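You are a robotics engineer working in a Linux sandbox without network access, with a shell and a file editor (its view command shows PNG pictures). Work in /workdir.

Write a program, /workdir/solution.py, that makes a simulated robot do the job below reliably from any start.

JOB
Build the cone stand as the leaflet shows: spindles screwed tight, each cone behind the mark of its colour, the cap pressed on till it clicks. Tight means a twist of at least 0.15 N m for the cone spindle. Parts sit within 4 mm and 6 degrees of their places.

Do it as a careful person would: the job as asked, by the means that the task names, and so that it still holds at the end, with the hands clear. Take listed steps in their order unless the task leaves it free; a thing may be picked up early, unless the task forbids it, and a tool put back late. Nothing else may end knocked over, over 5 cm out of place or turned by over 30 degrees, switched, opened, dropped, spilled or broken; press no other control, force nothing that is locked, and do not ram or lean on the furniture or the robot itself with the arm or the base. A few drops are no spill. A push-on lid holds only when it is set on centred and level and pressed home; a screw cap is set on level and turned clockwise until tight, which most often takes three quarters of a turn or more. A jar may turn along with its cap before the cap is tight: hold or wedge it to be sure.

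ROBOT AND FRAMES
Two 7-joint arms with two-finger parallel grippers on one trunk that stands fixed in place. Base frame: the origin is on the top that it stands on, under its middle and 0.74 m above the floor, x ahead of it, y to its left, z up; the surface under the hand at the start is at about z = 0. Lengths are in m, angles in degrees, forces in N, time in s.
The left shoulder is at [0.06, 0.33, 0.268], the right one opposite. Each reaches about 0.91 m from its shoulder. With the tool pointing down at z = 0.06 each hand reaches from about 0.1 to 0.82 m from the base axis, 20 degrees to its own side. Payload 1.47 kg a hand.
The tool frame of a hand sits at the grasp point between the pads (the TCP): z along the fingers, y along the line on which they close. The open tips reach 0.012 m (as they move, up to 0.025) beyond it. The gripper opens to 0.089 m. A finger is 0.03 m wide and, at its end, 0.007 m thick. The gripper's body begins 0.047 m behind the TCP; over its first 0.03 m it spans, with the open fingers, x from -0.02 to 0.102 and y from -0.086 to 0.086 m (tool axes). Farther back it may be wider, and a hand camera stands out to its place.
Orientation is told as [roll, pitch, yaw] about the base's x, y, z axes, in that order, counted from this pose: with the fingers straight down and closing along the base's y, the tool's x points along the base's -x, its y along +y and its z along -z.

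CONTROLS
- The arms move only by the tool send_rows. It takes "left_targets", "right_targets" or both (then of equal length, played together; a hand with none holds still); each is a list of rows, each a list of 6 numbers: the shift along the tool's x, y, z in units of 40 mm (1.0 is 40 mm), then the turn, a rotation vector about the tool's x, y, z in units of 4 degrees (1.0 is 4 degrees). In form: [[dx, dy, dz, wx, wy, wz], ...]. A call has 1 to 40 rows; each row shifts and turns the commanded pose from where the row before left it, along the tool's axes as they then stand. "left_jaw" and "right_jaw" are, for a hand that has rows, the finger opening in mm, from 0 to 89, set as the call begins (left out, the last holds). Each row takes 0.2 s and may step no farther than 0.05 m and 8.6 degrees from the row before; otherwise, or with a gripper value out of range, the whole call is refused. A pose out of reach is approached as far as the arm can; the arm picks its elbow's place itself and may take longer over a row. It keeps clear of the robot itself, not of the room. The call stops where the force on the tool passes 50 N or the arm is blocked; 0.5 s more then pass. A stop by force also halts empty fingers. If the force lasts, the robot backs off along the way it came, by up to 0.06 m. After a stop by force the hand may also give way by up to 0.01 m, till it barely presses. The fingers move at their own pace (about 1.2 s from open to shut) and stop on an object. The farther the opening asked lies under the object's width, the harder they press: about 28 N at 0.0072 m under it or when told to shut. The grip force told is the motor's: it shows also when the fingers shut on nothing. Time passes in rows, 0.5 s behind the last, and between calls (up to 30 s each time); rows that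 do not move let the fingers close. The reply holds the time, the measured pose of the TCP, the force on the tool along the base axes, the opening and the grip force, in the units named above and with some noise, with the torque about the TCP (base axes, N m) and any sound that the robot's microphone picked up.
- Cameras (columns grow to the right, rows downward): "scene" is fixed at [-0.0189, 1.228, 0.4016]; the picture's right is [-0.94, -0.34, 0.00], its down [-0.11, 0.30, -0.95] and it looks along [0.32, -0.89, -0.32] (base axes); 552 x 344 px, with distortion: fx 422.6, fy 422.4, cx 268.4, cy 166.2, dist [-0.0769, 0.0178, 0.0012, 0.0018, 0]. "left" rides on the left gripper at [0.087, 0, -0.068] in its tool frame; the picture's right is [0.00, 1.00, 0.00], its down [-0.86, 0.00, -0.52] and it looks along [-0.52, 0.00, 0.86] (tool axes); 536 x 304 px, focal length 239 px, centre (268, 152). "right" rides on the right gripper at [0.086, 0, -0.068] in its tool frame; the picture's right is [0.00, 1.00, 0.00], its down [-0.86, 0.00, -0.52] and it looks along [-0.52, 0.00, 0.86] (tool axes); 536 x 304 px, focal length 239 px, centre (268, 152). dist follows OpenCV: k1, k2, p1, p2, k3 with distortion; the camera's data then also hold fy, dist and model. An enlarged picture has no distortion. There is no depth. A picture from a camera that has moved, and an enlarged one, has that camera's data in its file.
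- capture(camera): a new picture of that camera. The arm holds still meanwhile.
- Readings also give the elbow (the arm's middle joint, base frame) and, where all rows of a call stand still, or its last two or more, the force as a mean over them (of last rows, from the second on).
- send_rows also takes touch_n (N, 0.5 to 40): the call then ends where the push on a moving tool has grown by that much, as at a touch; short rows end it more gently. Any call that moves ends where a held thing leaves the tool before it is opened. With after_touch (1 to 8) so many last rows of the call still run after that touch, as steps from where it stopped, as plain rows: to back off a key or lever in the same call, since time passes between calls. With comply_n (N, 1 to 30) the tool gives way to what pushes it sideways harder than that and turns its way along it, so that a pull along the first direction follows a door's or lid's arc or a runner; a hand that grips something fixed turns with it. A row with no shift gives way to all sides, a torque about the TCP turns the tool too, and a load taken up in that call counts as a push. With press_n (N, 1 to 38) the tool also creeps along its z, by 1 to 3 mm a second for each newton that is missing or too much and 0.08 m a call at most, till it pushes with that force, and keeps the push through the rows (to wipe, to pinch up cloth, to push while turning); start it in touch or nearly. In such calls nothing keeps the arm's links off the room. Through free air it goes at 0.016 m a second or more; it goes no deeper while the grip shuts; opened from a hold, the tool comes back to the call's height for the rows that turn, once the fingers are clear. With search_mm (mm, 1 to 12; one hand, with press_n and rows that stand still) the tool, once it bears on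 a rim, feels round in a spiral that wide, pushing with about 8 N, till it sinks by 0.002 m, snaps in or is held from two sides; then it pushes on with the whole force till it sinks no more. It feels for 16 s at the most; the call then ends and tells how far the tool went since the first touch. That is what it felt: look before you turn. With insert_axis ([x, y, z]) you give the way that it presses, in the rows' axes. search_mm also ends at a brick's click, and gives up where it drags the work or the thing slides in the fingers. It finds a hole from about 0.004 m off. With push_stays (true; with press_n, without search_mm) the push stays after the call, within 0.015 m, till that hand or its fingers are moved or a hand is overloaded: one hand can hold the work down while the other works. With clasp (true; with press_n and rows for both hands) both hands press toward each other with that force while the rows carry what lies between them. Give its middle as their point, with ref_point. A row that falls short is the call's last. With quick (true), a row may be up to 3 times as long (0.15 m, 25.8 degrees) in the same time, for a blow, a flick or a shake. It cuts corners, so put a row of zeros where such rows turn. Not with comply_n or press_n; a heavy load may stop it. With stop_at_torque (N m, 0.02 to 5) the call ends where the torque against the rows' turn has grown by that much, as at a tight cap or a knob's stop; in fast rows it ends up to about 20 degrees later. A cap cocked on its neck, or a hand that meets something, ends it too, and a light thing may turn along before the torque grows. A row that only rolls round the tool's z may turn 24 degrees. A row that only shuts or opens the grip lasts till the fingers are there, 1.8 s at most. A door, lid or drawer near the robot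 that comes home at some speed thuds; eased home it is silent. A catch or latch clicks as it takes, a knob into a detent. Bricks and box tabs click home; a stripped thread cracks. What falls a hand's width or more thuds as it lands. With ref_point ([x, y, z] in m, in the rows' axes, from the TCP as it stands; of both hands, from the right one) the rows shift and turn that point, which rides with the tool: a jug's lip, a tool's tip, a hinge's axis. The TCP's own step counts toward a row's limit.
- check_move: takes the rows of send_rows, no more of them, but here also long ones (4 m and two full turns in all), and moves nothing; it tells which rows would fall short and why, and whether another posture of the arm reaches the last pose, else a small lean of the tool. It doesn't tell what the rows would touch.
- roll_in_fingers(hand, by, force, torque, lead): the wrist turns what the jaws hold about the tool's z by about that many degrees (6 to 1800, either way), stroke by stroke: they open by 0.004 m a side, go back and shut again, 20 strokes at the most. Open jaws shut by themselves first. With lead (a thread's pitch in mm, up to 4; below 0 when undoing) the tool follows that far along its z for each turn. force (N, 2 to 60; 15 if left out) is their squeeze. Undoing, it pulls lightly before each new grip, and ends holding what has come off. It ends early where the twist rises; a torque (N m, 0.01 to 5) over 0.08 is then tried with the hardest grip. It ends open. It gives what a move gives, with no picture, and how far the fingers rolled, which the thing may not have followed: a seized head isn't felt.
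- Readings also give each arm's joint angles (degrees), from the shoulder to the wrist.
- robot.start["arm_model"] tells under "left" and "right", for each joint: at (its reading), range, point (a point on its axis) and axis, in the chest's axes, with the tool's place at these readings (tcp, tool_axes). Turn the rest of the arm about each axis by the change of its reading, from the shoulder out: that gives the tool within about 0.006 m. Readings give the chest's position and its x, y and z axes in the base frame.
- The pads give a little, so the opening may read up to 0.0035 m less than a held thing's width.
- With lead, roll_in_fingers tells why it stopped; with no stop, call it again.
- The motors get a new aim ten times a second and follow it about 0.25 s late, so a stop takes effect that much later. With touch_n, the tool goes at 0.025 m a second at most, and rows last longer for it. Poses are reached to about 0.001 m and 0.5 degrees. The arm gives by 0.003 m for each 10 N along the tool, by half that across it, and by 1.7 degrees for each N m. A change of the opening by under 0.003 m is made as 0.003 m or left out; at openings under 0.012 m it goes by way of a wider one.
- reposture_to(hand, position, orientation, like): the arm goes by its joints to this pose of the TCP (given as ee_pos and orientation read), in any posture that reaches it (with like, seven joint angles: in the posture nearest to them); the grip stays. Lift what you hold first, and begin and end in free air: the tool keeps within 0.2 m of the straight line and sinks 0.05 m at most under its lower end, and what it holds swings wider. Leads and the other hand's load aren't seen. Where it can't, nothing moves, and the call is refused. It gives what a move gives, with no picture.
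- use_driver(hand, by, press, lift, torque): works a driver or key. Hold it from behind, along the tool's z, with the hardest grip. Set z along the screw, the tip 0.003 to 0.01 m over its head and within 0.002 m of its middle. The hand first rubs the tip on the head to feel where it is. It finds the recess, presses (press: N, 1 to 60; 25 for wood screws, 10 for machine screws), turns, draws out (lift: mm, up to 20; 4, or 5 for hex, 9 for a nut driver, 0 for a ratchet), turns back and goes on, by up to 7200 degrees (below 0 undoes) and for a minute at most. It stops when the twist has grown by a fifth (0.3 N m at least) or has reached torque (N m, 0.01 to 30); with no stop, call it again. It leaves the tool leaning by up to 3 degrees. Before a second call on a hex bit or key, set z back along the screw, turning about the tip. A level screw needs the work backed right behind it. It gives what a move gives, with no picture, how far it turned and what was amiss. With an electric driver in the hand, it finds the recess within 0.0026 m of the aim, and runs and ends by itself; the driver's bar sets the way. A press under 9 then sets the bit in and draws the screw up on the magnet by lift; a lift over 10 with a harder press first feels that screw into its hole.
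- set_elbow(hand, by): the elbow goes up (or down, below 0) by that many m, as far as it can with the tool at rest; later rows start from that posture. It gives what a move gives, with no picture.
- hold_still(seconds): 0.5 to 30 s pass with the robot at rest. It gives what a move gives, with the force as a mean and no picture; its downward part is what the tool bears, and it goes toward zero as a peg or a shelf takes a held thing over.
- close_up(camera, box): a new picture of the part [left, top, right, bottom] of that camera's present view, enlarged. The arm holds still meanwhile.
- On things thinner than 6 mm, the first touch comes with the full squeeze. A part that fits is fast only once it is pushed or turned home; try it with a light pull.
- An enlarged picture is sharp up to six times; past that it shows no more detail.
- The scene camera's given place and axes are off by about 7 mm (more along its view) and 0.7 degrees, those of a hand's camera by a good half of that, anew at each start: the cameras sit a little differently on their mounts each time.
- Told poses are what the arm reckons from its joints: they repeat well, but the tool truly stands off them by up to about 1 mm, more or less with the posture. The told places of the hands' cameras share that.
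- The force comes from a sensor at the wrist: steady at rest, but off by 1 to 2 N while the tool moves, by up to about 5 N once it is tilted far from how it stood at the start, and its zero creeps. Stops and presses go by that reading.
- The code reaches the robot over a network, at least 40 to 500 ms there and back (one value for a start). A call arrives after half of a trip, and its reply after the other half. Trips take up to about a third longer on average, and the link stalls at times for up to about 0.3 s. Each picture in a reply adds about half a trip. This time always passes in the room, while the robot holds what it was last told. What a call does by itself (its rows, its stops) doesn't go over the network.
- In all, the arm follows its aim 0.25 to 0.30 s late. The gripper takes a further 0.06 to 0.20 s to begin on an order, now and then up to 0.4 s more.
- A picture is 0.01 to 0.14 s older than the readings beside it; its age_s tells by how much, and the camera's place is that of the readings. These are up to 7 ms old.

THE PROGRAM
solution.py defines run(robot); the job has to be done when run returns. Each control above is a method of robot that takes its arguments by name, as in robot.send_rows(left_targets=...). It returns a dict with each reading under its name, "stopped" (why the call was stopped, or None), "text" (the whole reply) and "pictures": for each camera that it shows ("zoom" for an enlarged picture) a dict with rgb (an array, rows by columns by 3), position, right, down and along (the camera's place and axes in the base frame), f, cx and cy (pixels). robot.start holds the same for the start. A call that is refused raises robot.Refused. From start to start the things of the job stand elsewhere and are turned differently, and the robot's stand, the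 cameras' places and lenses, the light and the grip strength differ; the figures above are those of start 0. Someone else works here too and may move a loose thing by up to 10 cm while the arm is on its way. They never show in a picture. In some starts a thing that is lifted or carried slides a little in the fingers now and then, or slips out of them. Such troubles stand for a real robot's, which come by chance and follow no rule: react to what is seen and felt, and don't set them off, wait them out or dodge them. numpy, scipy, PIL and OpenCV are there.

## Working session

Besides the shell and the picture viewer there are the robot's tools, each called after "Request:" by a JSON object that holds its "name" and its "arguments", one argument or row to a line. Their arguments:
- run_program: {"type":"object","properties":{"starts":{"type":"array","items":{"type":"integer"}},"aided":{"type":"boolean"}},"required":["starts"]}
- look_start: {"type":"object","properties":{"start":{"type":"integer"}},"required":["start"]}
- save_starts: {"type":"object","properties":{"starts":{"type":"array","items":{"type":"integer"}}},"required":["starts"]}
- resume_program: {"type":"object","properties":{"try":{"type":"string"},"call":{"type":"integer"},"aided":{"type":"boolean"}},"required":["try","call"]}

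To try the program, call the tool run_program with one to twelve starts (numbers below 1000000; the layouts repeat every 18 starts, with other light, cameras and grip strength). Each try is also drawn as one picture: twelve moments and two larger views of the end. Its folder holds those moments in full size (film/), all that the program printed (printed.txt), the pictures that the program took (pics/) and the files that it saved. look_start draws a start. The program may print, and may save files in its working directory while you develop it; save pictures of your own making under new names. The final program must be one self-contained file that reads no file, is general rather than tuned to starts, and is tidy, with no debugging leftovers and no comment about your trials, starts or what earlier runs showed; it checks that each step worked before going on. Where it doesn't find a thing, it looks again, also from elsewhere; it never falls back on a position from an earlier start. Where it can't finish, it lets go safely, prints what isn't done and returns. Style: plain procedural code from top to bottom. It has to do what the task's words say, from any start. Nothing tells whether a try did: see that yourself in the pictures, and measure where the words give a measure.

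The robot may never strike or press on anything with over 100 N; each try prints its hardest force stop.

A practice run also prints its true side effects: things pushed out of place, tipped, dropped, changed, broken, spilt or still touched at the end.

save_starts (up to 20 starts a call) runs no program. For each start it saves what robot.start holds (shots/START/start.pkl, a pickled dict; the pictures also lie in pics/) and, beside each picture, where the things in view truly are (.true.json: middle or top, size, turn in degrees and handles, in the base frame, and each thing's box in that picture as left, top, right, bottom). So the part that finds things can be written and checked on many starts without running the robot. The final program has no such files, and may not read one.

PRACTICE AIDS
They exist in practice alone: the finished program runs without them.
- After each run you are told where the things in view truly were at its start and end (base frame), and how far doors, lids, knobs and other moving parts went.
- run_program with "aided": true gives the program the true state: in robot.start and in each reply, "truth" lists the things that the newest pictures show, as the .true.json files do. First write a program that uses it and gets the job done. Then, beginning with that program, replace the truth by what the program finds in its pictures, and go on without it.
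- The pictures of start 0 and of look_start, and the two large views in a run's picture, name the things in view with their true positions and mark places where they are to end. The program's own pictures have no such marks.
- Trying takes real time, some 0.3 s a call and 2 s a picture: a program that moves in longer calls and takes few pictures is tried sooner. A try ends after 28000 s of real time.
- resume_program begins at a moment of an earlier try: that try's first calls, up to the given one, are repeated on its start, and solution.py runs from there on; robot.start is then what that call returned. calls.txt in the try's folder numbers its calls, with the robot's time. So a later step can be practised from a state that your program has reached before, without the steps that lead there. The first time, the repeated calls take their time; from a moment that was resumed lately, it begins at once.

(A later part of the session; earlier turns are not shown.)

```bash
cd /workdir; cat src/50_find.py src/55_look.py src/60_plan.py
```

```text
# ---------------------------------------------------------------- finding things

# Things known by two spots: their colours, how far apart they are, and the point between them.
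PAIRS = {"base": ("yellow", "red", 2 * MARK_X / 1000, np.array([0, MARK_Y, SLAB_TOP]) / 1000),
         "leaflet": ("yellow", "red", 0.086, on_leaflet(100, 100, 47, 47)[0] / 1000),
         "bar": ("red", "red", 0.170, np.array([0, 0, 0.012]))}
# Things known by one patch: its colour, the height of its middle, and the leans at which the thing can rest.
PATCHES = {"rack": ("wood", 0.015, [0]), "dish": ("cream", 0.005, [0]), "cap": ("dark", 0.011, [0]),
           "spindle": ("blue", 0.042, [0, 93.8]),
           "red cone": ("red", 0.095, [0, 98.6]), "yellow cone": ("yellow", 0.095, [0, 98.6]),
           "lower pole": ("cream", 0.075, [90]), "upper pole": ("cream", 0.085, [92])}


def colour_mask(view, colour):
    """Where the picture has this colour, with the table's grey taken as neutral."""
    pixels = view.smooth[::4, ::4].reshape(-1, 3)
    greys = pixels[(np.ptp(pixels, axis=1) < 0.3 * pixels.max(1)) & (pixels.max(1) > 60)]
    grey = state.greys.setdefault(view.hand, np.median(greys, 0))
    hue, saturation, value = cv2.split(cv2.cvtColor(view.smooth / grey, cv2.COLOR_RGB2HSV))
    if colour == "dark":
        return (value < 0.5) & (saturation < 0.5)
    if colour == "cream":
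        return (hue > 15) & (hue < 70) & (saturation > 0.07) & (saturation < 0.35) & (value > 0.8)
    centre, width, least = {"red": (-3, 17, 0.3), "wood": (24, 10, 0.35),
                            "yellow": (48, 14, 0.42), "blue": (210, 20, 0.45)}[colour]
    return (np.abs(wrapped(hue - centre)) < width) & (saturation > least) & (value > 0.3)


def silhouette(view, points):
    return cv2.convexHull(np.clip(project(view, points), -3000, 3000).round().astype(np.int32))


def patches(view, colour, height):
    """The patches of a colour, taken as lying level at this height."""
    mask = colour_mask(view, colour).astype(np.uint8)
    for thing in standing_things():
        if colour == PATCHES.get(thing.kind, ["cream"])[0]:
            for part in thing.pieces:
                cv2.fillConvexPoly(mask, silhouette(view, apply(thing.pose, part.points)), 0)
    count, labels, sizes, _ = cv2.connectedComponentsWithStats(mask)
    found = []
    for label in np.flatnonzero(sizes[1:, cv2.CC_STAT_AREA] >= 5) + 1:
        points = on_level(view, np.argwhere(labels == label)[:, ::-1], height)[:, :2]
        centre, sides, angle = cv2.minAreaRect(points.astype(np.float32))
        found.append(SimpleNamespace(centre=np.array(centre), length=max(sides), pixels=len(points),
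                                     direction=angle + 90 * (sides[1] > sides[0])))
    return found


def guesses(kind, view):
    """Poses at which the picture's colours suggest such a thing."""
    found = []
    if kind in PAIRS:
        *colours, distance, between = PAIRS[kind]
        spots = ([p.centre for p in patches(view, colour, between[2]) if 0.006 < p.length < 0.05] for colour in colours)
        for first, second in itertools.product(*spots):
            if abs(norm(second - first) / distance - 1) < 0.12:
                found += [shift(*(first + second) / 2) @ turn(z=heading(second - first) + flip) @ shift(*-between[:2])
                          for flip in (0, 180)]
        return found
    colour, height, leans = PATCHES[kind]
    points = corners(new_thing(kind, None))
    for tilt in leans:
        attitude = raised(turn(y=tilt), -apply(turn(y=tilt), points)[:, 2].min())
        anchor = apply(attitude, [0, 0, height])
        for patch, flip in itertools.product(patches(view, colour, anchor[2]), (0, 180)):
            pose = shift(*patch.centre) @ turn(z=patch.direction + flip) @ shift(*-anchor[:2]) @ attitude
            if (tilt or kind == "rack" or not flip) and 0.2 < patch.pixels / (
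                    cv2.contourArea(silhouette(view, apply(pose, points))) + 1) < 1.5:
                found.append(pose)
    if kind.endswith("pole"):
        found += [rack.pose @ shift(x, 0, 0.012) for rack in all_of("rack") for x in (-0.045, 0.045)]
    return found


def all_of(kind):
    return [thing for thing in state.things if thing.kind == kind]


def resting_spread(thing):
    """How a thing that rests on the table may differ from its pose: shifts, then turns."""
    if thing.kind.endswith("pole") and lean(thing.pose) < 10:
        return np.array([0.003, 0.003, 0, 0.3, 0.3, 3])
    is_round = thing.kind in GRIPS and GRIPS[thing.kind].spin < 90 and not 30 < lean(thing.pose) < 150
    return np.array([0.01, 0.01, 0, 0, 0, 0 if is_round else 8])


def match_resting(thing, view, span=0.012):
    spread = resting_spread(thing)
    frame = shift(*features(thing).mean(0)[:2])
    return match(thing, view, frame, spread, [span, span, 0, 0, 0, spread[5] if spread[5] > 3 else 0])


def features(thing):
    return apply(thing.pose, np.vstack([part.points for part in thing.pieces if part.tone]))


def evidence(thing, views):
    """How well the views agree that the thing is about where its pose says."""
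    sightings = [match_resting(new_thing(thing.kind, thing.pose), view, 0.006) for view in views]
    shares = np.array([sighting.share for sighting in sightings]) ** 2
    return shares @ [sighting.support for sighting in sightings] / (shares.sum() + 0.15)


def detect(kind, views):
    """The things of this kind that the views show apart from the known ones, the surest first."""
    found = []
    for view in views:
        for pose in guesses(kind, view):
            thing = new_thing(kind, pose)
            if min(norm(middle(thing) - arm.shoulder) for arm in state.arms.values()) > 0.85:
                continue
            if match_resting(thing, view, 0.02 if kind in ("dish", "red cone", "yellow cone") else 0.008).support < 0.4:
                continue
            taken = clearance(np.array([[*middle(thing), 0]]), solids(standing_things() + fixtures())) < 0.002
            twice = any(norm(middle(thing) - middle(t)) < 0.004 and np.allclose(thing.pose, t.pose, atol=0.1)
                        for t in found)
            if not taken and not twice:
                thing.evidence = evidence(thing, views)
                found.append(thing)
    return sorted((thing for thing in found if thing.evidence > 0.45), key=lambda thing: -thing.evidence)


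# ---------------------------------------------------------------- looking round

def home(hand, azimuth, radius):
    """A high pose, in this direction from the shoulder, from which the camera looks down on the table."""
    return (shift(*state.arms[hand].shoulder[:2], 0.40) @ turn(z=azimuth) @ shift(x=radius)
            @ turn(z=180) @ DOWN @ turn(y=15))


def bearing(hand, point):
    return heading(point - state.arms[hand].shoulder)


def look_from(hand, pose):
    travel(hand, pose)
    return take(hand)


def overlooks(hand, point):
    """Free poses from which the point is seen from above, each from another side."""
    radius = norm((point - state.arms[hand].shoulder)[:2])
    poses = (home(hand, bearing(hand, point) + swing, np.clip(radius + beyond, 0.22, 0.45))
             for swing, beyond in ((0, 0.03), (-30, 0.08), (30, 0.08), (0, -0.1), (-60, 0), (60, 0), (0, 0.2)))
    return (pose for pose in poses if is_free(hand, pose))


def find(kind, point, views):
    """Finds a thing of this kind in the views, to which more from round the point are added while it is in doubt."""
    found = detect(kind, views)
    for pose in overlooks(state.main, point):
        if found and (len(views) > 1 or found[0].evidence > 0.7):
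            break
        views.append(look_from(state.main, pose))
        found = detect(kind, views)
    if not found:
        raise Failed("no %s is to be seen" % kind)
    return found[0]


def find_again(thing):
    thing.lost = True
    put(thing, find(thing.kind, middle(thing), []).pose)
    thing.lost = False


def put(thing, pose):
    """Gives the thing a new pose, and takes along what is built on it."""
    for rider in state.things:
        if rider.carrier is thing:
            put(rider, pose @ inv(thing.pose) @ rider.pose)
    thing.pose = pose


def notice_changes(view):
    """Follows the loose things that the view shows to have been moved. Tells whether there were any."""
    changed = False
    for thing in standing_things():
        if thing.kind in GRIPS and not thing.carrier:
            sighting = match_resting(new_thing(thing.kind, thing.pose), view, 0.006)
            if sighting.share > 0.5 and sighting.support < 0.35:
                thing.lost = True
                found = [t for t in detect(thing.kind, [view]) if 0.01 < norm(middle(t) - middle(thing)) < 0.13]
                thing.lost = False
                if found and found[0].evidence > 0.6:
                    thing.pose, changed = found[0].pose, True
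    return changed


def viewpoint(hand, point, distance, swing, off_axis=18):
    """The upright tool pose that has the point before its camera, turned by `swing` from facing the arm."""
    yaw = heading(point - state.arms[hand].shoulder) + 180 + swing
    ray = distance * np.array([-np.sin(np.radians(off_axis)), 0, np.cos(np.radians(off_axis))])
    return shift(*point) @ turn(z=yaw) @ DOWN @ shift(*-(state.mounts[hand][:3, 3] + ray))


def is_free(hand, pose):
    angles = posture(hand, pose)
    return (angles is not None and awkwardness(angles) < 3
            and path_clearance(hand, angles, line_of(pose, raised(pose, 0.15), 0.03)) > 0.025)


def calibrate(hand, thing, views):
    """Looks at a still thing from several sides and finds its pose together with the camera's true mount."""
    sightings, prior, told = [], thing.pose, state.mounts[hand]
    for distance, swing, off_axis in views:
        pose = viewpoint(hand, middle(thing), distance, swing, off_axis)
        if not is_free(hand, pose):
            continue
        travel(hand, pose)
        view = take(hand, features(thing), 0.02)
        before = thing.pose
        sighting = match(thing, view, shift(*middle(thing)), [0.01, 0.01, 0.01, 0.5, 0.5, 3], [0.014, 0.014, 0, 0, 0, 0])
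        thing.pose = before
        if sighting.support > 0.45:
            close = np.abs(sighting.misses) < 1.5
            sighting.points, sighting.planes = sighting.points[close], sighting.planes[close]
            sightings.append(sighting)
            state.mounts[hand] = told
            solve(thing, prior, sightings, shift(*middle(thing)), resting_spread(thing), 0.02,
                  [0.002, 0.002, 0.005, 0.3, 0.3, 0.3], 0.0003)
    if len(sightings) < 3:
        raise Failed("the %s could not be measured" % thing.kind)


def park(hand):
    """Draws the hand in, turned away from the work as far as the room allows."""
    away = 1 if hand == "left" else -1
    for azimuth in (70, 35, 0, -35):
        pose = home(hand, away * azimuth, 0.2)
        way = [home(hand, a, 0.2) for a in np.linspace(bearing(hand, tcp(hand)[:3, 3]), away * azimuth, 6)]
        if all(is_free(hand, pose) for pose in way):
            return travel(hand, pose)


def find_base():
    """Looks down with both hands, first from the directions in which they stand."""
    views, first = [], {hand: bearing(hand, tcp(hand)[:3, 3]) for hand in HANDS}
    for hand in HANDS:
        move_freely(hand, raised(tcp(hand), max(0, 0.40 - tcp(hand)[2, 3])))
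    for part, radius in ((1, 0.27), (0.5, 0.24), (0, 0.24), (1, 0.33)):
        views += [look_from(hand, home(hand, part * first[hand], radius)) for hand in HANDS]
        found = detect("base", views)
        if found and found[0].evidence > 0.6:
            return found[0]
    raise Failed("no base is to be seen")


def survey():
    """Finds the kit, chooses the hand that builds, and measures how its camera sits."""
    base = state.base = find_base()
    state.things.append(base)
    hand = state.main = min(HANDS, key=lambda h: norm(middle(base) - state.arms[h].shoulder))
    idle = other(hand)
    travel(idle, home(idle, bearing(idle, tcp(idle)[:3, 3]), 0.2))

    views, behind = [], apply(base.pose, [0, 0.14, 0])
    leaflet = find("leaflet", behind, views)
    backdrop = shift(*leaflet.pose[:2, 3]) @ turn(z=heading(base.pose[:, 0]))
    state.things += [leaflet, new_thing("backdrop", backdrop)]
    park(idle)
    for side in (-0.26, 0.28):
        views += [look_from(hand, pose) for pose in itertools.islice(overlooks(hand, apply(base.pose, [side, 0.03, 0])), 1)]
    for kind in ("red cone", "yellow cone", "rack", "dish", "dish", "bar",
                 "lower pole", "upper pole", "spindle", "spindle", "cap"):
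        state.things.append(find(kind, behind, views))
    state.area = ConvexHull([middle(thing)[:2] for thing in state.things if thing.kind in GRIPS])

    calibrate(hand, base, [(0.33, 0, 15), (0.3, 80, 25), (0.3, -80, 25), (0.2, -50, 15), (0.2, 0, 25), (0.2, 50, 15)])
    for thing in state.things[1:]:
        if thing.kind != "backdrop":
            match_resting(thing, max(views, key=lambda view: outline(thing, view).share))
    state.red_side = red_side(base, views)


def red_side(base, views):
    """On which side of the base's middle its red mark lies: -1 or 1."""
    votes = 0
    for view, side in itertools.product(views, (-1, 1)):
        pixel = project(view, apply(base.pose, np.array([side * MARK_X, MARK_Y, SLAB_TOP]) / 1000))
        if inside(view, pixel):
            x, y = pixel.round().astype(int)
            votes += side * (int(colour_mask(view, "red")[y, x]) - int(colour_mask(view, "yellow")[y, x]))
    if not votes:
        raise Failed("the colours of the marks could not be told")
    return np.sign(votes)


# ---------------------------------------------------------------- choosing grasps

def grip(width, upright, lying=(), spin=20, slant=45):
    """A thing's width, and the heights along its axis at which it is taken when upright and when lying."""
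    return SimpleNamespace(width=width / 1000, upright=np.array(upright) / 1000, lying=np.array(lying) / 1000,
                           spin=spin, slant=slant)


GRIPS = {"dish": grip(24, [10], slant=25),
         "spindle": grip(22, [73], [45, 62, 28, 10]),
         "red cone": grip(52, [132], [95, 120, 70]),
         "yellow cone": grip(52, [132], [95, 120, 70]),
         "lower pole": grip(16, [126, 138], [100, 75, 125], spin=90),
         "upper pole": grip(16, [120], [95, 70, 120], spin=90),
         "bar": grip(24, [13], spin=180, slant=25),
         "cap": grip(25, [13], [9])}
TILTS = (0, 10, 20, 30, 45, 55, 65, 75, 90, 105, 120)
BACK_OFF = 0.085


def padded_hand(opening):
    spheres = hand_balls(opening)
    spheres[spheres[:, 3] > 0.01, 3] += 0.004
    return spheres


def hand_room(pose, opening, width, room, own):
    """The least room round the hand at a grasp or a release, and on its ways there and away."""
    opened, back = padded_hand(opening), pose @ shift(z=-BACK_OFF)
    least = min(clearance(moved_balls(pose, opened), room + own), clearance(moved_balls(pose, hand_balls(width)), room))
    for way, obstacles in ((line_of(pose, back), room + own), (line_of(back, raised(back, 0.2), 0.02), room),
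                           (line_of(pose, raised(pose, 0.2)), room)):
        if least > 0:
            least = min(least, clearance(moved_balls(way, opened), obstacles))
    return least


def stance(hand, pose, hover, things):
    """How awkward the arm is at the pose, and its joint angles at the hover before it; None if it cannot."""
    found = postures(hand, pose)
    if not len(found):
        return None
    cost = awkwardness(found) + np.abs(found[:, 6]) / 200
    body = moved_balls(pose, HAND_BODY[HAND_BODY[:, 2] > -0.16])
    room = things + solids([TABLE, MAST, state.arms[other(hand)].column])
    for k in np.argsort(cost)[:24:3]:
        links = arm_balls(hand, found[k])
        if clearance(links, room) < 0.015 or ball_clearance(body, links[:7]) < 0.005:
            continue
        angles = posture(hand, hover, found[k])
        if angles is not None and np.abs(angles - found[k]).max() < 60:
            return SimpleNamespace(cost=cost[k], angles=angles)
    return None


def surroundings(thing):
    """The other things, the same with the robot's fixed parts, and all of that with the table."""
    things = solids([t for t in standing_things() if t is not thing])
    return things, things + solids(fixtures()), things + solids(fixtures() + [TABLE])


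def crowding(pose, opening, others):
    return 3 * max(0, 1 - clearance(moved_balls(pose, padded_hand(opening)), others) / 0.012)


def pickups(thing):
    """Every way to take hold of the thing where it is, the best first."""
    spec, lying = GRIPS[thing.kind], lean(thing.pose) > 30
    things, others, room = surroundings(thing)
    own, found = solids([thing]), []
    for (rank, height), spin, tilt in itertools.product(enumerate(spec.lying if lying else spec.upright),
                                                        range(0, 360, spec.spin), {*TILTS, *np.negative(TILTS)}):
        frame = shift(z=height) @ turn(z=spin) @ DOWN @ turn(y=tilt)
        world = thing.pose @ frame
        slant, roll = lean(world @ DOWN), np.degrees(np.arcsin(abs(world[2, 1])))
        if slant > spec.slant + 6 * lying + 0.5 or roll > 25:
            continue
        for margin, depth in itertools.product((0.008, 0.004), (0.011, 0.008, 0.0055, 0.003, 0.001, -0.001)):
            if lying and depth * abs(np.sin(np.radians(tilt))) + 0.012 * abs(np.cos(np.radians(tilt))) < 0.0028:
                continue
            grasp, opening = frame @ shift(z=depth - finger_tip(spec.width)), spec.width + 2 * margin
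            pose = thing.pose @ grasp
            if hand_room(pose, opening, spec.width, room, own) < 0.0012:
                continue
            cost = (slant / 30 + roll / 10 + rank * 0.4 + (margin < 0.008) + crowding(pose, opening, others)
                    + sum(1 for tried in thing.refused if np.allclose(tried, pose, atol=0.2)) * 3)
            for hand in HANDS:
                arm = stance(hand, pose, pose @ shift(z=-BACK_OFF), things)
                if arm:
                    found.append(SimpleNamespace(hand=hand, grasp=grasp, opening=opening, tilt=tilt, angles=arm.angles,
                                                 cost=cost + arm.cost + 6 * (hand != state.main)))
            break
    return sorted(found, key=lambda pickup: pickup.cost)


def best_transfer(thing, choices, goals, rise):
    """The best of the pickups with which the thing can be set down at one of the goal poses, or None."""
    things, others, room = surroundings(thing)
    width, best, known = GRIPS[thing.kind].width, None, {}
    for pickup, goal in itertools.product(choices, goals):
        if best and pickup.cost >= best.cost:
            break
        pose = goal @ pickup.grasp
        key = (pickup.hand, pickup.opening, *(pose[:3].ravel() * 2000).round())
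        if key not in known:
            known[key] = None
            if lean(pose @ DOWN) < 70 and hand_room(pose, pickup.opening, width, room, []) > 0.0012:
                known[key] = stance(pickup.hand, pose, raised(pose, rise), things)
        if known[key]:
            cost = pickup.cost + known[key].cost + crowding(pose, pickup.opening, others) + lean(pose @ DOWN) / 60
            if not best or cost < best.cost:
                best = SimpleNamespace(pickup=pickup, goal=goal, rise=rise, angles=known[key].angles, cost=cost)
    return best


def open_spots(thing):
    """Bare places on the table among the kit's parts, those with most room and in easy reach first."""
    low, high = state.area.min_bound, state.area.max_bound
    spots = np.mgrid[low[0]:high[0]:0.02, low[1]:high[1]:0.02].reshape(2, -1).T
    spots = spots[(spots @ state.area.equations[:, :2].T + state.area.equations[:, 2] < 0).all(1)]
    others = surroundings(thing)[1]
    room = np.array([min(clearance(np.array([[*spot, 0.01, 0]]), others, 0.12) + 0.04,
                         clearance(np.array([[*spot, 0.15, 0]]), others, 0.16)) for spot in spots])
    radius = norm(spots - state.arms[state.main].shoulder[:2], axis=1)
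    cost = -room / 0.03 + np.maximum(np.abs(radius - 0.37) - 0.07, 0) / 0.03 + norm(spots - middle(thing)[:2], axis=1) / 0.2
    chosen = []
    for k in np.argsort(cost):
        if room[k] > 0.08 and all(norm(spots[k] - spot) > 0.07 for spot in chosen):
            chosen.append(spots[k])
    return chosen[:6]


def plan_detour(thing, choices):
    """A transfer to an open place from which the thing is easier to take: upright if it can be, else as it lies."""
    spots = open_spots(thing)
    as_it_lies = shift(*-middle(thing)[:2]) @ thing.pose
    for attitude in [np.eye(4), as_it_lies][:1 + (lean(thing.pose) > 30)]:
        plans = []
        for rank, spot in enumerate(spots):
            goals = [shift(*spot) @ turn(z=yaw) @ attitude for yaw in range(0, 360, 20)]
            plan = best_transfer(thing, choices[:40], goals, 0.03)
            if plan:
                plans.append((plan.cost + 0.5 * rank, rank, plan))
            if len(plans) == 2:
                break
        if plans:
            return min(plans)[2]
    return None
```

```bash
cd /workdir; cat src/70_handle.py src/80_job.py; cat dev/wrap.py; cat dev/r1.py; cat dev/post.py; cat tmp/lg.sh tmp/ov.sh
```

```text
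# ---------------------------------------------------------------- taking and setting down

def look_at(hand, thing, span):
    """Measures a resting thing anew. If it is not where it was, it counts as lost."""
    before = thing.pose
    sighting = match_resting(thing, take(hand, features(thing)), span)
    if sighting.shown < 20:
        thing.pose = before
    elif sighting.support < 0.4:
        thing.pose, thing.lost = before, True
        raise Failed("the %s is not where it was" % thing.kind)


def pick(thing, pickup):
    """Takes hold of the thing, looking at it again on the way down, and lifts it clear."""
    hand, planned = pickup.hand, middle(thing)
    travel(hand, thing.pose @ pickup.grasp @ shift(z=-BACK_OFF), pickup.angles)
    set_jaw(hand, pickup.opening)
    if notice_changes(take(hand)):
        raise Failed("something has been moved")
    look_at(hand, thing, 0.012)
    if norm(middle(thing) - planned) > 0.005:
        raise Failed("the %s has shifted" % thing.kind)
    if not can_move(hand, thing.pose @ pickup.grasp):
        thing.refused.append(thing.pose @ pickup.grasp)
        raise Failed("the arm cannot come at the %s that way" % thing.kind)

    state.retreats[hand] = tcp(hand)
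    for back, step in ((0.045, 0.02), (0, 0.003)):
        goal = thing.pose @ pickup.grasp @ shift(z=-back)
        if move(hand, goal, step, touch_n=5)["stopped"] or apart(tcp(hand), goal) > 0.003:
            thing.refused.append(thing.pose @ pickup.grasp)
            raise Failed("the fingers met something on the way to the %s" % thing.kind)
        seen = thing.pose
        look_at(hand, thing, 0.004)
        if not back and apart(seen, thing.pose) > 0.002:
            move(hand, thing.pose @ pickup.grasp, 0.002, touch_n=5)
    set_jaw(hand, 0)
    if abs(gap(hand) - GRIPS[thing.kind].width) > 0.006:
        set_jaw(hand, pickup.opening)
        thing.lost = True
        raise Failed("the fingers did not close on the %s" % thing.kind)

    # The pads centre the thing and square it up, all but its pitch between them.
    pads = shift(z=finger_tip(gap(hand)) - 0.008)
    off = inv(thing.pose @ pickup.grasp @ pads) @ tcp(hand) @ pads
    grasp = pickup.grasp @ pads @ shift(off[0, 3], 0, off[2, 3]) @ turn(y=rotation_vector(off)[1]) @ inv(pads)
    state.loads[hand] = SimpleNamespace(thing=thing, grasp=grasp, width=gap(hand), opening=pickup.opening)
    state.retreats[hand] = None
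    if move(hand, raised(tcp(hand), 0.04), 0.005, touch_n=15)["stopped"]:
        raise Failed("the %s does not come up freely" % thing.kind)


def measure_load(hand):
    """Finds how the held thing sits between the fingers now."""
    load = state.loads[hand]
    thing, before = load.thing, load.thing.pose
    pads = tcp(hand) @ shift(z=finger_tip(gap(hand)) - 0.008)
    view, best = take(hand, features(thing), 0.015), None
    for spread, span in (([0.0007, 0.0002, 0.0004, 0.2, 0.6, 0.2], [0.001, 0, 0, 0, 0, 0]),
                         ([0.003, 0.0003, 0.003, 0.7, 4, 0.5], [0.006, 0, 0.006, 0, 6, 0]),
                         ([0.008, 0.0005, 0.010, 1.5, 12, 1], [0.012, 0, 0.018, 0, 20, 0])):
        thing.pose = before
        sighting = match(thing, view, pads, spread, span)
        if not best or sighting.support > best.support + 0.07:
            best = sighting
        if best.support > 0.9:
            break
    if best.support < 0.45:
        thing.pose = before
        raise Failed("the %s cannot be made out between the fingers" % thing.kind)
    thing.pose, load.grasp = best.pose, inv(best.pose) @ tcp(hand)


def lower(hand, by, push=3):
    """Goes down, slowly at the end, till it has come that far or pushes with that force. Tells which."""
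    start = state.aims[hand]
    quick = max(0, by - 0.011)
    poses = line_of(start, raised(start, -quick), 0.003)[1:] + line_of(raised(start, -quick), raised(start, -by), 0.001)[1:]
    return bool(send(hand, poses, touch_n=push)["stopped"])


def let_go(hand):
    load, state.loads[hand] = state.loads[hand], None
    set_jaw(hand, load.opening)
    state.retreats[hand] = tcp(hand) @ shift(z=-BACK_OFF)


def retreat(hand):
    """Draws the open fingers back from what lies between them."""
    pose, state.retreats[hand] = state.retreats[hand], None
    if pose is not None:
        move_freely(hand, pose, step=0.015)


def set_down(hand, plan):
    """Sets the held thing on a bare place of the table."""
    load = state.loads[hand]
    thing = load.thing
    travel(hand, raised(plan.goal @ load.grasp, plan.rise), plan.angles)
    measure_load(hand)
    move_freely(hand, raised(plan.goal @ load.grasp, 0.006), step=0.01)
    lower(hand, 0.006)
    lower(hand, 0.004, 2)
    thing.pose = shift(*(thing.pose - plan.goal)[:2, 3]) @ plan.goal
    let_go(hand)
    retreat(hand)
    look_at(hand, thing, 0.012)


# ---------------------------------------------------------------- the steps

def fit(carrier, height, entry):
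    """What a part sits on, at which height, and how far above that it first meets it (in mm)."""
    return SimpleNamespace(carrier=carrier, height=height / 1000, entry=entry / 1000)


FITS = {"dish": fit("base", SLAB_TOP, 24), "spindle": fit("base", 32, 10),
        "red cone": fit("base", 20, 107), "yellow cone": fit("base", 20, 107),
        "lower pole": fit("base", SLAB_TOP, 34), "upper pole": fit("lower pole", 122, 28),
        "bar": fit("upper pole", 140, 24), "cap": fit("bar", 16, 8)}
LOOK_HEIGHT = 0.045


def carrier_of(kind):
    return all_of(FITS[kind].carrier)[0]


def place_of(kind, side):
    """The pose that the part is to have, with its x axis along the base."""
    carrier = carrier_of(kind).pose
    quarter = 90 * round(heading((inv(carrier) @ state.base.pose)[:, 0]) / 90)
    return carrier @ turn(z=quarter) @ shift(side * STUD_X / 1000, 0, FITS[kind].height)


def measure_carrier(hand, kind):
    """Measures anew what the held part is to sit on."""
    carrier = carrier_of(kind)
    before, points = carrier.pose, features(carrier)
    if carrier is state.base:
        frame, spread = before, [0.002, 0.002, 0, 0, 0, 0.7]
    else:
        frame, spread = state.base.pose @ shift(z=0.035), [0.0005, 0.0005, 0.0005, 0.7, 0.7, 2]
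    view = take(hand, points[points[:, 2] > points[:, 2].max() - 0.06], 0.025)
    sighting = match(carrier, view, frame, spread, [0.006, 0.006, 0, 0, 0, 0])
    measured, carrier.pose = carrier.pose, before
    if sighting.shown >= 30 and sighting.support < 0.4:
        state.base.lost = True
        raise Failed("the %s is not where it was" % carrier.kind)
    if sighting.shown >= 30:
        put(carrier, measured)


def find_hole(hand, goal, entry):
    """Sets the held part over its place. Where it meets a rim it is lifted and tried at the next likeliest spot."""
    load = state.loads[hand]
    thing = load.thing
    spots = np.mgrid[-0.005:0.005:41j, -0.005:0.005:41j].reshape(2, -1).T
    sight = (middle(thing) - (tcp(hand) @ state.mounts[hand])[:3, 3])[:2]
    along = spots @ sight / norm(sight)
    chance = np.exp(-0.5 * ((spots ** 2).sum(1) - 0.6 * along ** 2) / 0.001 ** 2)
    move_freely(hand, raised(goal, entry + 0.005) @ load.grasp, step=0.012)
    for _ in range(45):
        offset = spots[cv2.blur(chance.reshape(41, 41), (3, 3)).argmax()]
        height = max(thing.pose[2, 3] - goal[2, 3], entry - 0.001) + 0.002
        over = shift(*offset, height) @ goal @ load.grasp
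        send(hand, [raised(state.aims[hand], 0.002), over, over])
        start = (thing.pose - goal)[:2, 3]
        if not lower(hand, height - entry + 0.006) or thing.pose[2, 3] < goal[2, 3] + entry - 0.004:
            return
        say('   rim', mm(offset), mm(start), mm((thing.pose - goal)[:2, 3]), 'left', mm(thing.pose[2, 3] - goal[2, 3]), force(hand))
        chance *= 1 - 0.9 * np.exp(-(norm(spots - (thing.pose - goal)[:2, 3], axis=1) / 0.0007) ** 4)
    raise Failed("the %s does not go into its place" % thing.kind)


def insert(hand, goal, entry):
    thing = state.loads[hand].thing
    rest = steady_force(hand)
    find_hole(hand, goal, entry)
    for _ in range(8):
        left = thing.pose[2, 3] - goal[2, 3]
        lower(hand, max(left, 0) + 0.002, 4)
        push = steady_force(hand) - rest
        say('   in', 'left', mm(thing.pose[2, 3] - goal[2, 3]), push.round(1))
        if thing.pose[2, 3] - goal[2, 3] < 0.002:
            return
        move(hand, shift(*np.clip(push[:2] / 3000, -0.001, 0.001), 0.001) @ tcp(hand))
    raise Failed("the %s jams above its place" % thing.kind)


def plan_part(kind, side):
    """Takes hold of a part of this kind so that it can go to its place, setting it up anew if need be."""
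    spins = range(0, 360, GRIPS[kind].spin)
    for _ in range(3):
        goals = [place_of(kind, side) @ turn(z=spin) for spin in spins]
        options = [(thing, pickups(thing)) for thing in all_of(kind) if not thing.carrier]
        plans = [(best_transfer(thing, [c for c in choices if c.hand == state.main and (kind != "spindle" or c.tilt == 0)],
                                goals, FITS[kind].entry + LOOK_HEIGHT), thing) for thing, choices in options]
        plans = [pair for pair in plans if pair[0]]
        if plans:
            plan, thing = min(plans, key=lambda pair: pair[0].cost)
            plan.spin = inv(place_of(kind, side)) @ plan.goal
            say('PLAN', kind, side, 'tilt', plan.pickup.tilt, 'cost', round(plan.cost, 1), plan.pickup.angles.round(), plan.angles.round())
            pick(thing, plan.pickup)
            return plan
        thing, choices = min(options, key=lambda pair: pair[1][0].cost if pair[1] else np.inf)
        plan = plan_detour(thing, choices)
        if not plan:
            break
        say('DETOUR', kind, 'tilt', plan.pickup.tilt, plan.pickup.hand, 'cost', round(plan.cost, 1), mm(plan.goal[:3, 3]), round(lean(plan.goal)), plan.pickup.angles.round(), plan.angles.round())
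        pick(thing, plan.pickup)
        set_down(plan.pickup.hand, plan)
    raise Failed("there is no way to take the %s" % kind)


def build_in(kind, side):
    hand, spec = state.main, FITS[kind]
    plan = plan_part(kind, side)
    load = state.loads[hand]
    thing = load.thing
    travel(hand, raised(plan.goal @ load.grasp, plan.rise), plan.angles)
    measure_load(hand)
    measure_carrier(hand, kind)
    goal = place_of(kind, side) @ plan.spin
    checkpoint('above ' + kind)
    if kind == "spindle":
        screw_on(hand, goal)
    else:
        insert(hand, goal, spec.entry)
    say('   seated', kind, mm(thing.pose[:3, 3]), 'goal', mm(goal[:3, 3]))
    let_go(hand)
    retreat(hand)
    thing.pose, thing.carrier = goal, carrier_of(kind)
    probe = new_thing(kind, goal)
    thing.lost = True
    match(probe, take(hand, features(thing)), goal, [0.001, 0.001, 0.004, 1, 1, 2 * (GRIPS[kind].spin >= 90)], [0.002, 0.002, 0.008, 0, 0, 0])
    thing.lost = False
    if kind == "cap":
        press_cap(hand, thing)


def screw_on(hand, goal):
    load = state.loads[hand]
    thing = load.thing
    move_freely(hand, raised(goal, 0.013) @ load.grasp, step=0.012)
    rest = steady_force(hand)
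    lower(hand, 0.008, 4)
    say('   on stud', mm(thing.pose[:3, 3]), (steady_force(hand) - rest).round(1))
    checkpoint('on stud')
    centre = shift(*goal[:2, 3], tcp(hand)[2, 3]) @ turn(z=heading(-tcp(hand)[:, 0])) @ DOWN
    room = surroundings(thing)[2]
    ends = []
    for sign in (-1, 1):
        angle = 0
        while abs(angle) < 110 and abs(joints(hand)[6] + angle) < 150 and clearance(moved_balls(centre @ turn(z=angle + sign * 10), hand_balls(0.03)), room) > 0.012:
            angle += sign * 10
        ends.append(angle)
    say('   stroke', ends)
    state.loads[hand] = None
    total, at = 0, 0
    for stroke in range(24):
        angles = np.linspace(at, ends[1], int(abs(ends[1] - at) / (23 if total < 1500 else 8)) + 2)
        reply = send(hand, [centre @ turn(z=a) @ shift(z=(a - at) * 0.00125 / 360) for a in angles[1:]], stop_at_torque=0.1)
        now = rotation_vector(inv(centre) @ tcp(hand))[2]
        total += now - at
        say('   total', round(total), joints(hand).round())
        if reply["stopped"]:
            for k in range(12):
                act("hold_still", seconds=0.5)
                if abs(state.reading[hand + "_moment"][2]) > 0.25:
                    break
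                send(hand, [state.aims[hand] @ turn(z=3)])
            break
        set_jaw(hand, 0.028)
        send(hand, [centre @ turn(z=a) for a in np.linspace(now, ends[0], int(abs(now - ends[0]) / 23) + 2)[1:]])
        at = ends[0]
        set_jaw(hand, 0)
    state.loads[hand] = load


def press_cap(hand, cap):
    pose = level(cap.pose) @ turn(z=heading(-tcp(hand)[:, 0])) @ shift(z=0.018 + finger_tip(0) + 0.012) @ DOWN
    set_jaw(hand, 0)
    move_freely(hand, pose, step=0.015)
    checkpoint('over cap')
    lower(hand, 0.013, 2)
    for k in range(14):
        send(hand, [raised(state.aims[hand], -0.001)])
        if steady_force(hand)[2] > 32:
            break
    move_freely(hand, raised(tcp(hand), 0.06))
    take(hand, features(cap), 0.04)


def begin(robot):
    vars(state).clear()
    state.robot, state.reading, state.things, state.greys = robot, robot.start, [], {}
    state.loads, state.retreats = dict.fromkeys(HANDS), dict.fromkeys(HANDS)
    state.aims = {hand: tcp(hand) for hand in HANDS}
    state.arms = {hand: straight_arm(robot.start["arm_model"][hand], robot.start["chest position"]) for hand in HANDS}
    state.mounts = {hand: mount_of(hand, robot.start["pictures"][hand]) for hand in HANDS}
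    state.lenses = {hand: new_view(hand, robot.start["pictures"][hand]) for hand in HANDS}


def build():
    while state.steps:
        kind, side = state.steps[0]
        for attempt in range(4):
            try:
                for thing in state.things:
                    if thing.lost:
                        find_again(thing)
                build_in(kind, side)
                break
            except Failed as trouble:
                print("%s: %s" % (kind, trouble))
                if state.loads[state.main] or attempt == 3:
                    raise
                for hand in HANDS:
                    retreat(hand)
        state.steps.pop(0)
        checkpoint('done ' + kind)


def run(robot):
    begin(robot)
    survey()
    state.steps = [("dish", -1), ("dish", 1), ("spindle", -1), ("spindle", 1), ("yellow cone", -state.red_side),
                   ("red cone", state.red_side), ("lower pole", 0), ("upper pole", 0), ("bar", 0), ("cap", 0)]
    checkpoint('surveyed')
    build()


# ======================= development wrapper (not part of the final program) =======================
import os, pickle, time, traceback, json, glob, copy, sys
np.set_printoptions(precision=4, suppress=True, linewidth=220)
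DEV = SimpleNamespace(calls=0, views=[], truth=None, log=None, t0=time.time(), shots=0)
def say(*a):
    DEV.log.write(' '.join(str(x) for x in a) + '\n'); DEV.log.flush()
def mm(v): return np.round(np.asarray(v, float) * 1000, 1)
def prt(*a):
    say('PRINT', *a); sys.stdout.write(' '.join(str(x) for x in a) + '\n')
print = prt
_act = act
def act(control, **k):
    DEV.calls += 1
    hand = k.get('hand') or k.get('camera') or ('left' if 'left_targets' in k else 'right' if 'right_targets' in k else getattr(state, 'main', 'left'))
    short = {a: (len(b) if a.endswith('targets') else np.round(b, 3).tolist() if a != 'like' else np.round(b).astype(int).tolist()) for a, b in k.items() if a not in ('hand', 'camera', 'box', 'position', 'orientation')}
    try: r = _act(control, **k)
    except state.robot.Refused as e:
        say(f'#{DEV.calls} {control} {short} REFUSED {e}'); raise
    if r.get('truth') is not None: DEV.truth = r['truth']
    extra = ' | '.join(l for l in r['text'].split('\n') if l.strip() and not l.startswith(('time_s', 'left_', 'right_', 'chest', 'left joints', 'right joints', 'truth')))
    if 'left_ee_pos' in r:
        say(f"#{DEV.calls} t{r['time_s']:.0f} {control[:6]} {hand[0]} {str(short).replace(hand + '_', '').replace(chr(39), '')} p{mm(r[hand + '_ee_pos'])} F{r[hand + '_contact_force']} M{r[hand + '_moment']} g{r[hand + '_finger_gap'] * 1e3:.1f}", ('q' + str(joints(hand).round().astype(int))) if control == 'reposture_to' else '', 'STOP ' + r['stopped'] if r['stopped'] else '', extra[:400])
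    elif control == 'check_move' and 'every row' not in extra: say(f'#{DEV.calls} check', extra[:400])
    return r
_new_view = new_view
def new_view(hand, picture):
    v = _new_view(hand, picture); v.n = len(DEV.views)
    DEV.views.append(v.n)
    pickle.dump(dict(hand=hand, tool=v.tool, f=v.f, rgb=np.asarray(picture['rgb']), centre=v.centre, robot=v.robot, mount=state.mounts[hand], call=DEV.calls,
                     truth=DEV.truth, things=[(t.kind, t.pose, t.lost, bool(t.carrier)) for t in state.things], gap=gap(hand), load=state.loads[hand] and (state.loads[hand].thing.kind, state.loads[hand].grasp)), open(f'v{v.n:03d}.pkl', 'wb'))
    return v
def overlay(thing, view, sighting, text):
    im = np.ascontiguousarray(view.rgb.astype(np.uint8)[:, :, ::-1])
    o = outline(thing, view)
    for p in project(view, apply(thing.pose, o.points)): cv2.circle(im, (int(p[0] * 8), int(p[1] * 8)), 8, (255, 0, 255), -1, cv2.LINE_AA, 3)
    close = np.abs(sighting.misses) < max(1, 0.0007 / sighting.pixel)
    for p in project(view, apply(thing.pose, sighting.points[close])): cv2.circle(im, (int(p[0] * 8), int(p[1] * 8)), 8, (0, 255, 0), -1, cv2.LINE_AA, 3)
    cv2.putText(im, text, (3, 14), 0, .45, (0, 0, 0), 3); cv2.putText(im, text, (3, 14), 0, .45, (255, 255, 255), 1)
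    cv2.imwrite(f'o{DEV.shots:03d}.jpg', im); DEV.shots += 1
_match = match
def match(thing, view, frame, spread, span=None):
    before = thing.pose
    s = _match(thing, view, frame, spread, span)
    if view.f > 250 or state.loads[view.hand]:
        d = inv(frame) @ thing.pose @ inv(before) @ frame
        say(f'   match o{DEV.shots} v{view.n} {thing.kind} sup {s.support:.2f} n {s.shown} share {s.share:.2f} d {mm(d[:3, 3])} {rotation_vector(d).round(1)} at {mm(thing.pose[:3, 3])}')
        overlay(thing, view, s, f'o{DEV.shots} v{view.n} {thing.kind} {s.support:.2f}')
    return s
def checkpoint(tag):
    keep = {k: v for k, v in vars(state).items() if k not in ('robot', 'reading')}
    pickle.dump((keep, DEV.calls), open(f'c{DEV.calls:03d}.pkl', 'wb'))
    say(f'CHECKPOINT {DEV.calls} {tag} real {time.time() - DEV.t0:.0f}')
def layout_of(start):
    return int(np.argmin([norm(np.r_[d['left_ee_pos'], d['right_ee_pos']] - np.r_[start['left_ee_pos'], start['right_ee_pos']]) for d in (pickle.load(open(f'/workdir/shots/{s}/start.pkl', 'rb')) for s in range(18))]))
def restore(robot):
    keep, DEV.calls = pickle.load(open(RESUME, 'rb'))
    vars(state).update(keep); state.robot = robot; state.reading = robot.start
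    for t in state.things: t.pieces = SHAPES[t.kind]
    if 'left_ee_pos' not in robot.start: act('hold_still', seconds=0.5)
_run = run
def run(robot):
    DEV.log = open('log.txt', 'w')
    try:
        if RESUME:
            restore(robot); resumed()
        else: _run(robot)
    except Exception:
        say(traceback.format_exc()); sys.stdout.write(traceback.format_exc())
    finally:
        say('END real', round(time.time() - DEV.t0), 'calls', DEV.calls, 'views', len(DEV.views))
def resumed(): build()
#!/bin/bash
# condensed log: lg.sh rundir [from-regex] 
grep -E "match|PLAN|DETOUR|rim|  in |seated|stud|stroke|CHECK|PRINT|STOP|REFUSED|check|END|heard|sound|click|thud|crack|NOTE" $1/log.txt | sed -E 's/ +/ /g; s/\[ /[/g; s/ \]/]/g; s/; the commanded pose.*//; s/\(the readings are from after the stop\)//' | cut -c1-${W:-190}
#!/bin/bash
d=$1; n=$2; shift; shift; python3 /workdir/tmp/tile.py /workdir/tmp/a.png $n $(for k in "$@"; do printf "$d/o%03d.jpg " $k; done)cat: dev/post.py: No such file or directory
```

View /workdir/start0/pics/000_scene.png

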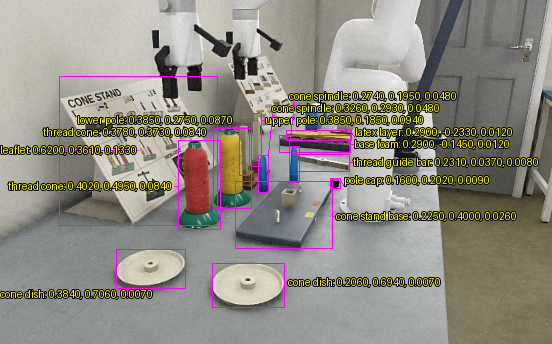

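```bash
cd /workdir; ls tmp | head -80; ls runs; ls runs/014_start0 | head -50; tail -40 runs/014_start0/log.txt | cut -c1-260; nproc; free -g
```

```text
a.png
b.png
d1.py
d2.py
g1.py
k0.py
k1.py
k2.py
lg.sh
m0.png
m1.png
m1.py
m2.py
m3.py
m4.py
mont.py
o1.txt
o2.txt
ov.sh
s1.py
s2.py
s3.py
s4.py
s5.py
s6.py
s7.py
showlog.py
t1.py
t2.py
tile.py
002_start10
003_start10
004_start0
005_start0
006_start1
007_start1
008_start1
009_start0
010_start0
011_start0
012_start19
012_start21
012_start23
012_start25
012_start26
012_start27
012_start28
012_start29
012_start31
012_start32
012_start34
012_start35
013_start0
013_start14
014_start0
c384.pkl
c393.pkl
c409.pkl
c418.pkl
calls.txt
film
film.png
log.txt
o000.jpg
o001.jpg
o002.jpg
o003.jpg
o004.jpg
o005.jpg
o006.jpg
o007.jpg
o008.jpg
o009.jpg
o010.jpg
o011.jpg
o012.jpg
o013.jpg
o014.jpg
o015.jpg
o016.jpg
o017.jpg
o018.jpg
pics
printed.txt
solution.py
v000.pkl
v001.pkl
v002.pkl
v003.pkl
v004.pkl
v005.pkl
v006.pkl
v007.pkl
v008.pkl
v009.pkl
v010.pkl
v011.pkl
v012.pkl
v013.pkl
v014.pkl
v015.pkl
v016.pkl
v017.pkl
v018.pkl
v019.pkl
#431 t724 send_r l {targets: 1} p[179.7 171.8 108.6] F[0.5, 0.3, 0.9] M[-0.07, 0.01, 0.04] g39.7   
   match o16 v19 cap sup 0.39 n 90 share 1.00 d [0.4 0.  0. ] [0. 0. 0.] at [160.6 201.    0. ]
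PRINT cap: the cap is not where it was
#434 t726 repost l {like: [52, -61, 0, 136, 0, 90, 0]} p[194.8 155.8 400.5] F[0.5, 0.5, 0.4] M[-0.08, 0.07, -0.03] g39.7 q[ 52 -60   0 136   0  90   0]  
#435 t727 send_r l {targets: 1} p[195.  155.8 400. ] F[0.4, 0.6, 0.4] M[-0.08, 0.05, -0.03] g39.7   
PLAN cap 0 tilt -20 cost 2.1 [ 53. -27.  -0. 162.  -0.  65.  -0.] [-46. -46.   0. 128.  15. 112.  46.]
#437 t734 repost l {like: [53, -27, 0, 162, 0, 65, 0]} p[182.1 173.4 108.7] F[0.6, 0.5, 0.7] M[-0.09, 0.03, 0.04] g39.7 q[ 50 -27   2 162   1  65  -1]  
#438 t735 send_r l {targets: 1} p[182.1 173.2 109. ] F[0.7, 0.3, 0.7] M[-0.08, 0.04, 0.05] g39.7   
   match o17 v22 cap sup 0.38 n 90 share 1.00 d [0.1 0.1 0. ] [0. 0. 0.] at [160.7 201.2   0. ]
PRINT cap: the cap is not where it was
#441 t737 repost l {like: [52, -61, 0, 136, 0, 90, 0]} p[195.6 156.  399.8] F[0.4, 0.4, 0.2] M[-0.07, 0.03, -0.03] g39.7 q[ 52 -61   0 136   0  89   0]  
#442 t738 send_r l {targets: 1} p[195.5 156.1 400. ] F[0.3, 0.4, 0.4] M[-0.07, 0.01, -0.03] g39.7   
PLAN cap 0 tilt -20 cost 2.1 [ 52. -27.  -0. 162.  -0.  65.  -0.] [-46. -46.   0. 128.  15. 112.  46.]
#444 t744 repost l {like: [52, -27, 0, 162, 0, 65, 0]} p[181.2 173.2 108.8] F[0.4, 0.4, 1.0] M[-0.11, -0.02, 0.04] g39.7 q[ 50 -27   2 162   1  65  -1]  
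#445 t745 send_r l {targets: 1} p[181.3 173.1 109. ] F[0.2, 0.3, 0.9] M[-0.08, -0.04, 0.03] g39.7   
   match o18 v25 cap sup 0.38 n 90 share 1.00 d [ 0.1 -0.3  0. ] [0. 0. 0.] at [160.4 200.9   0. ]
PRINT cap: the cap is not where it was
Traceback (most recent call last):
  File "solution.py", line 1576, in run
    restore(robot); resumed()
                    ~~~~~~~^^
  File "solution.py", line 1509, in resumed
    def resumed(): build()
                   ~~~~~^^
  File "solution.py", line 1489, in build
    build_in(kind, side)
    ~~~~~~~~^^^^^^^^^^^^
  File "solution.py", line 1394, in build_in
    plan = plan_part(kind, side)
  File "solution.py", line 1380, in plan_part
    pick(thing, plan.pickup)
    ~~~~^^^^^^^^^^^^^^^^^^^^
  File "solution.py", line 1197, in pick
    look_at(hand, thing, 0.012)
    ~~~~~~~^^^^^^^^^^^^^^^^^^^^
  File "solution.py", line 1187, in look_at
    raise Failed("the %s is not where it was" % thing.kind)
<run_path>.Failed: the cap is not where it was

END real 1324 calls 447 views 26
2
               total        used        free      shared  buff/cache   available
Mem:               3           0           3           0           0           3
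Swap:              0           0           0
```

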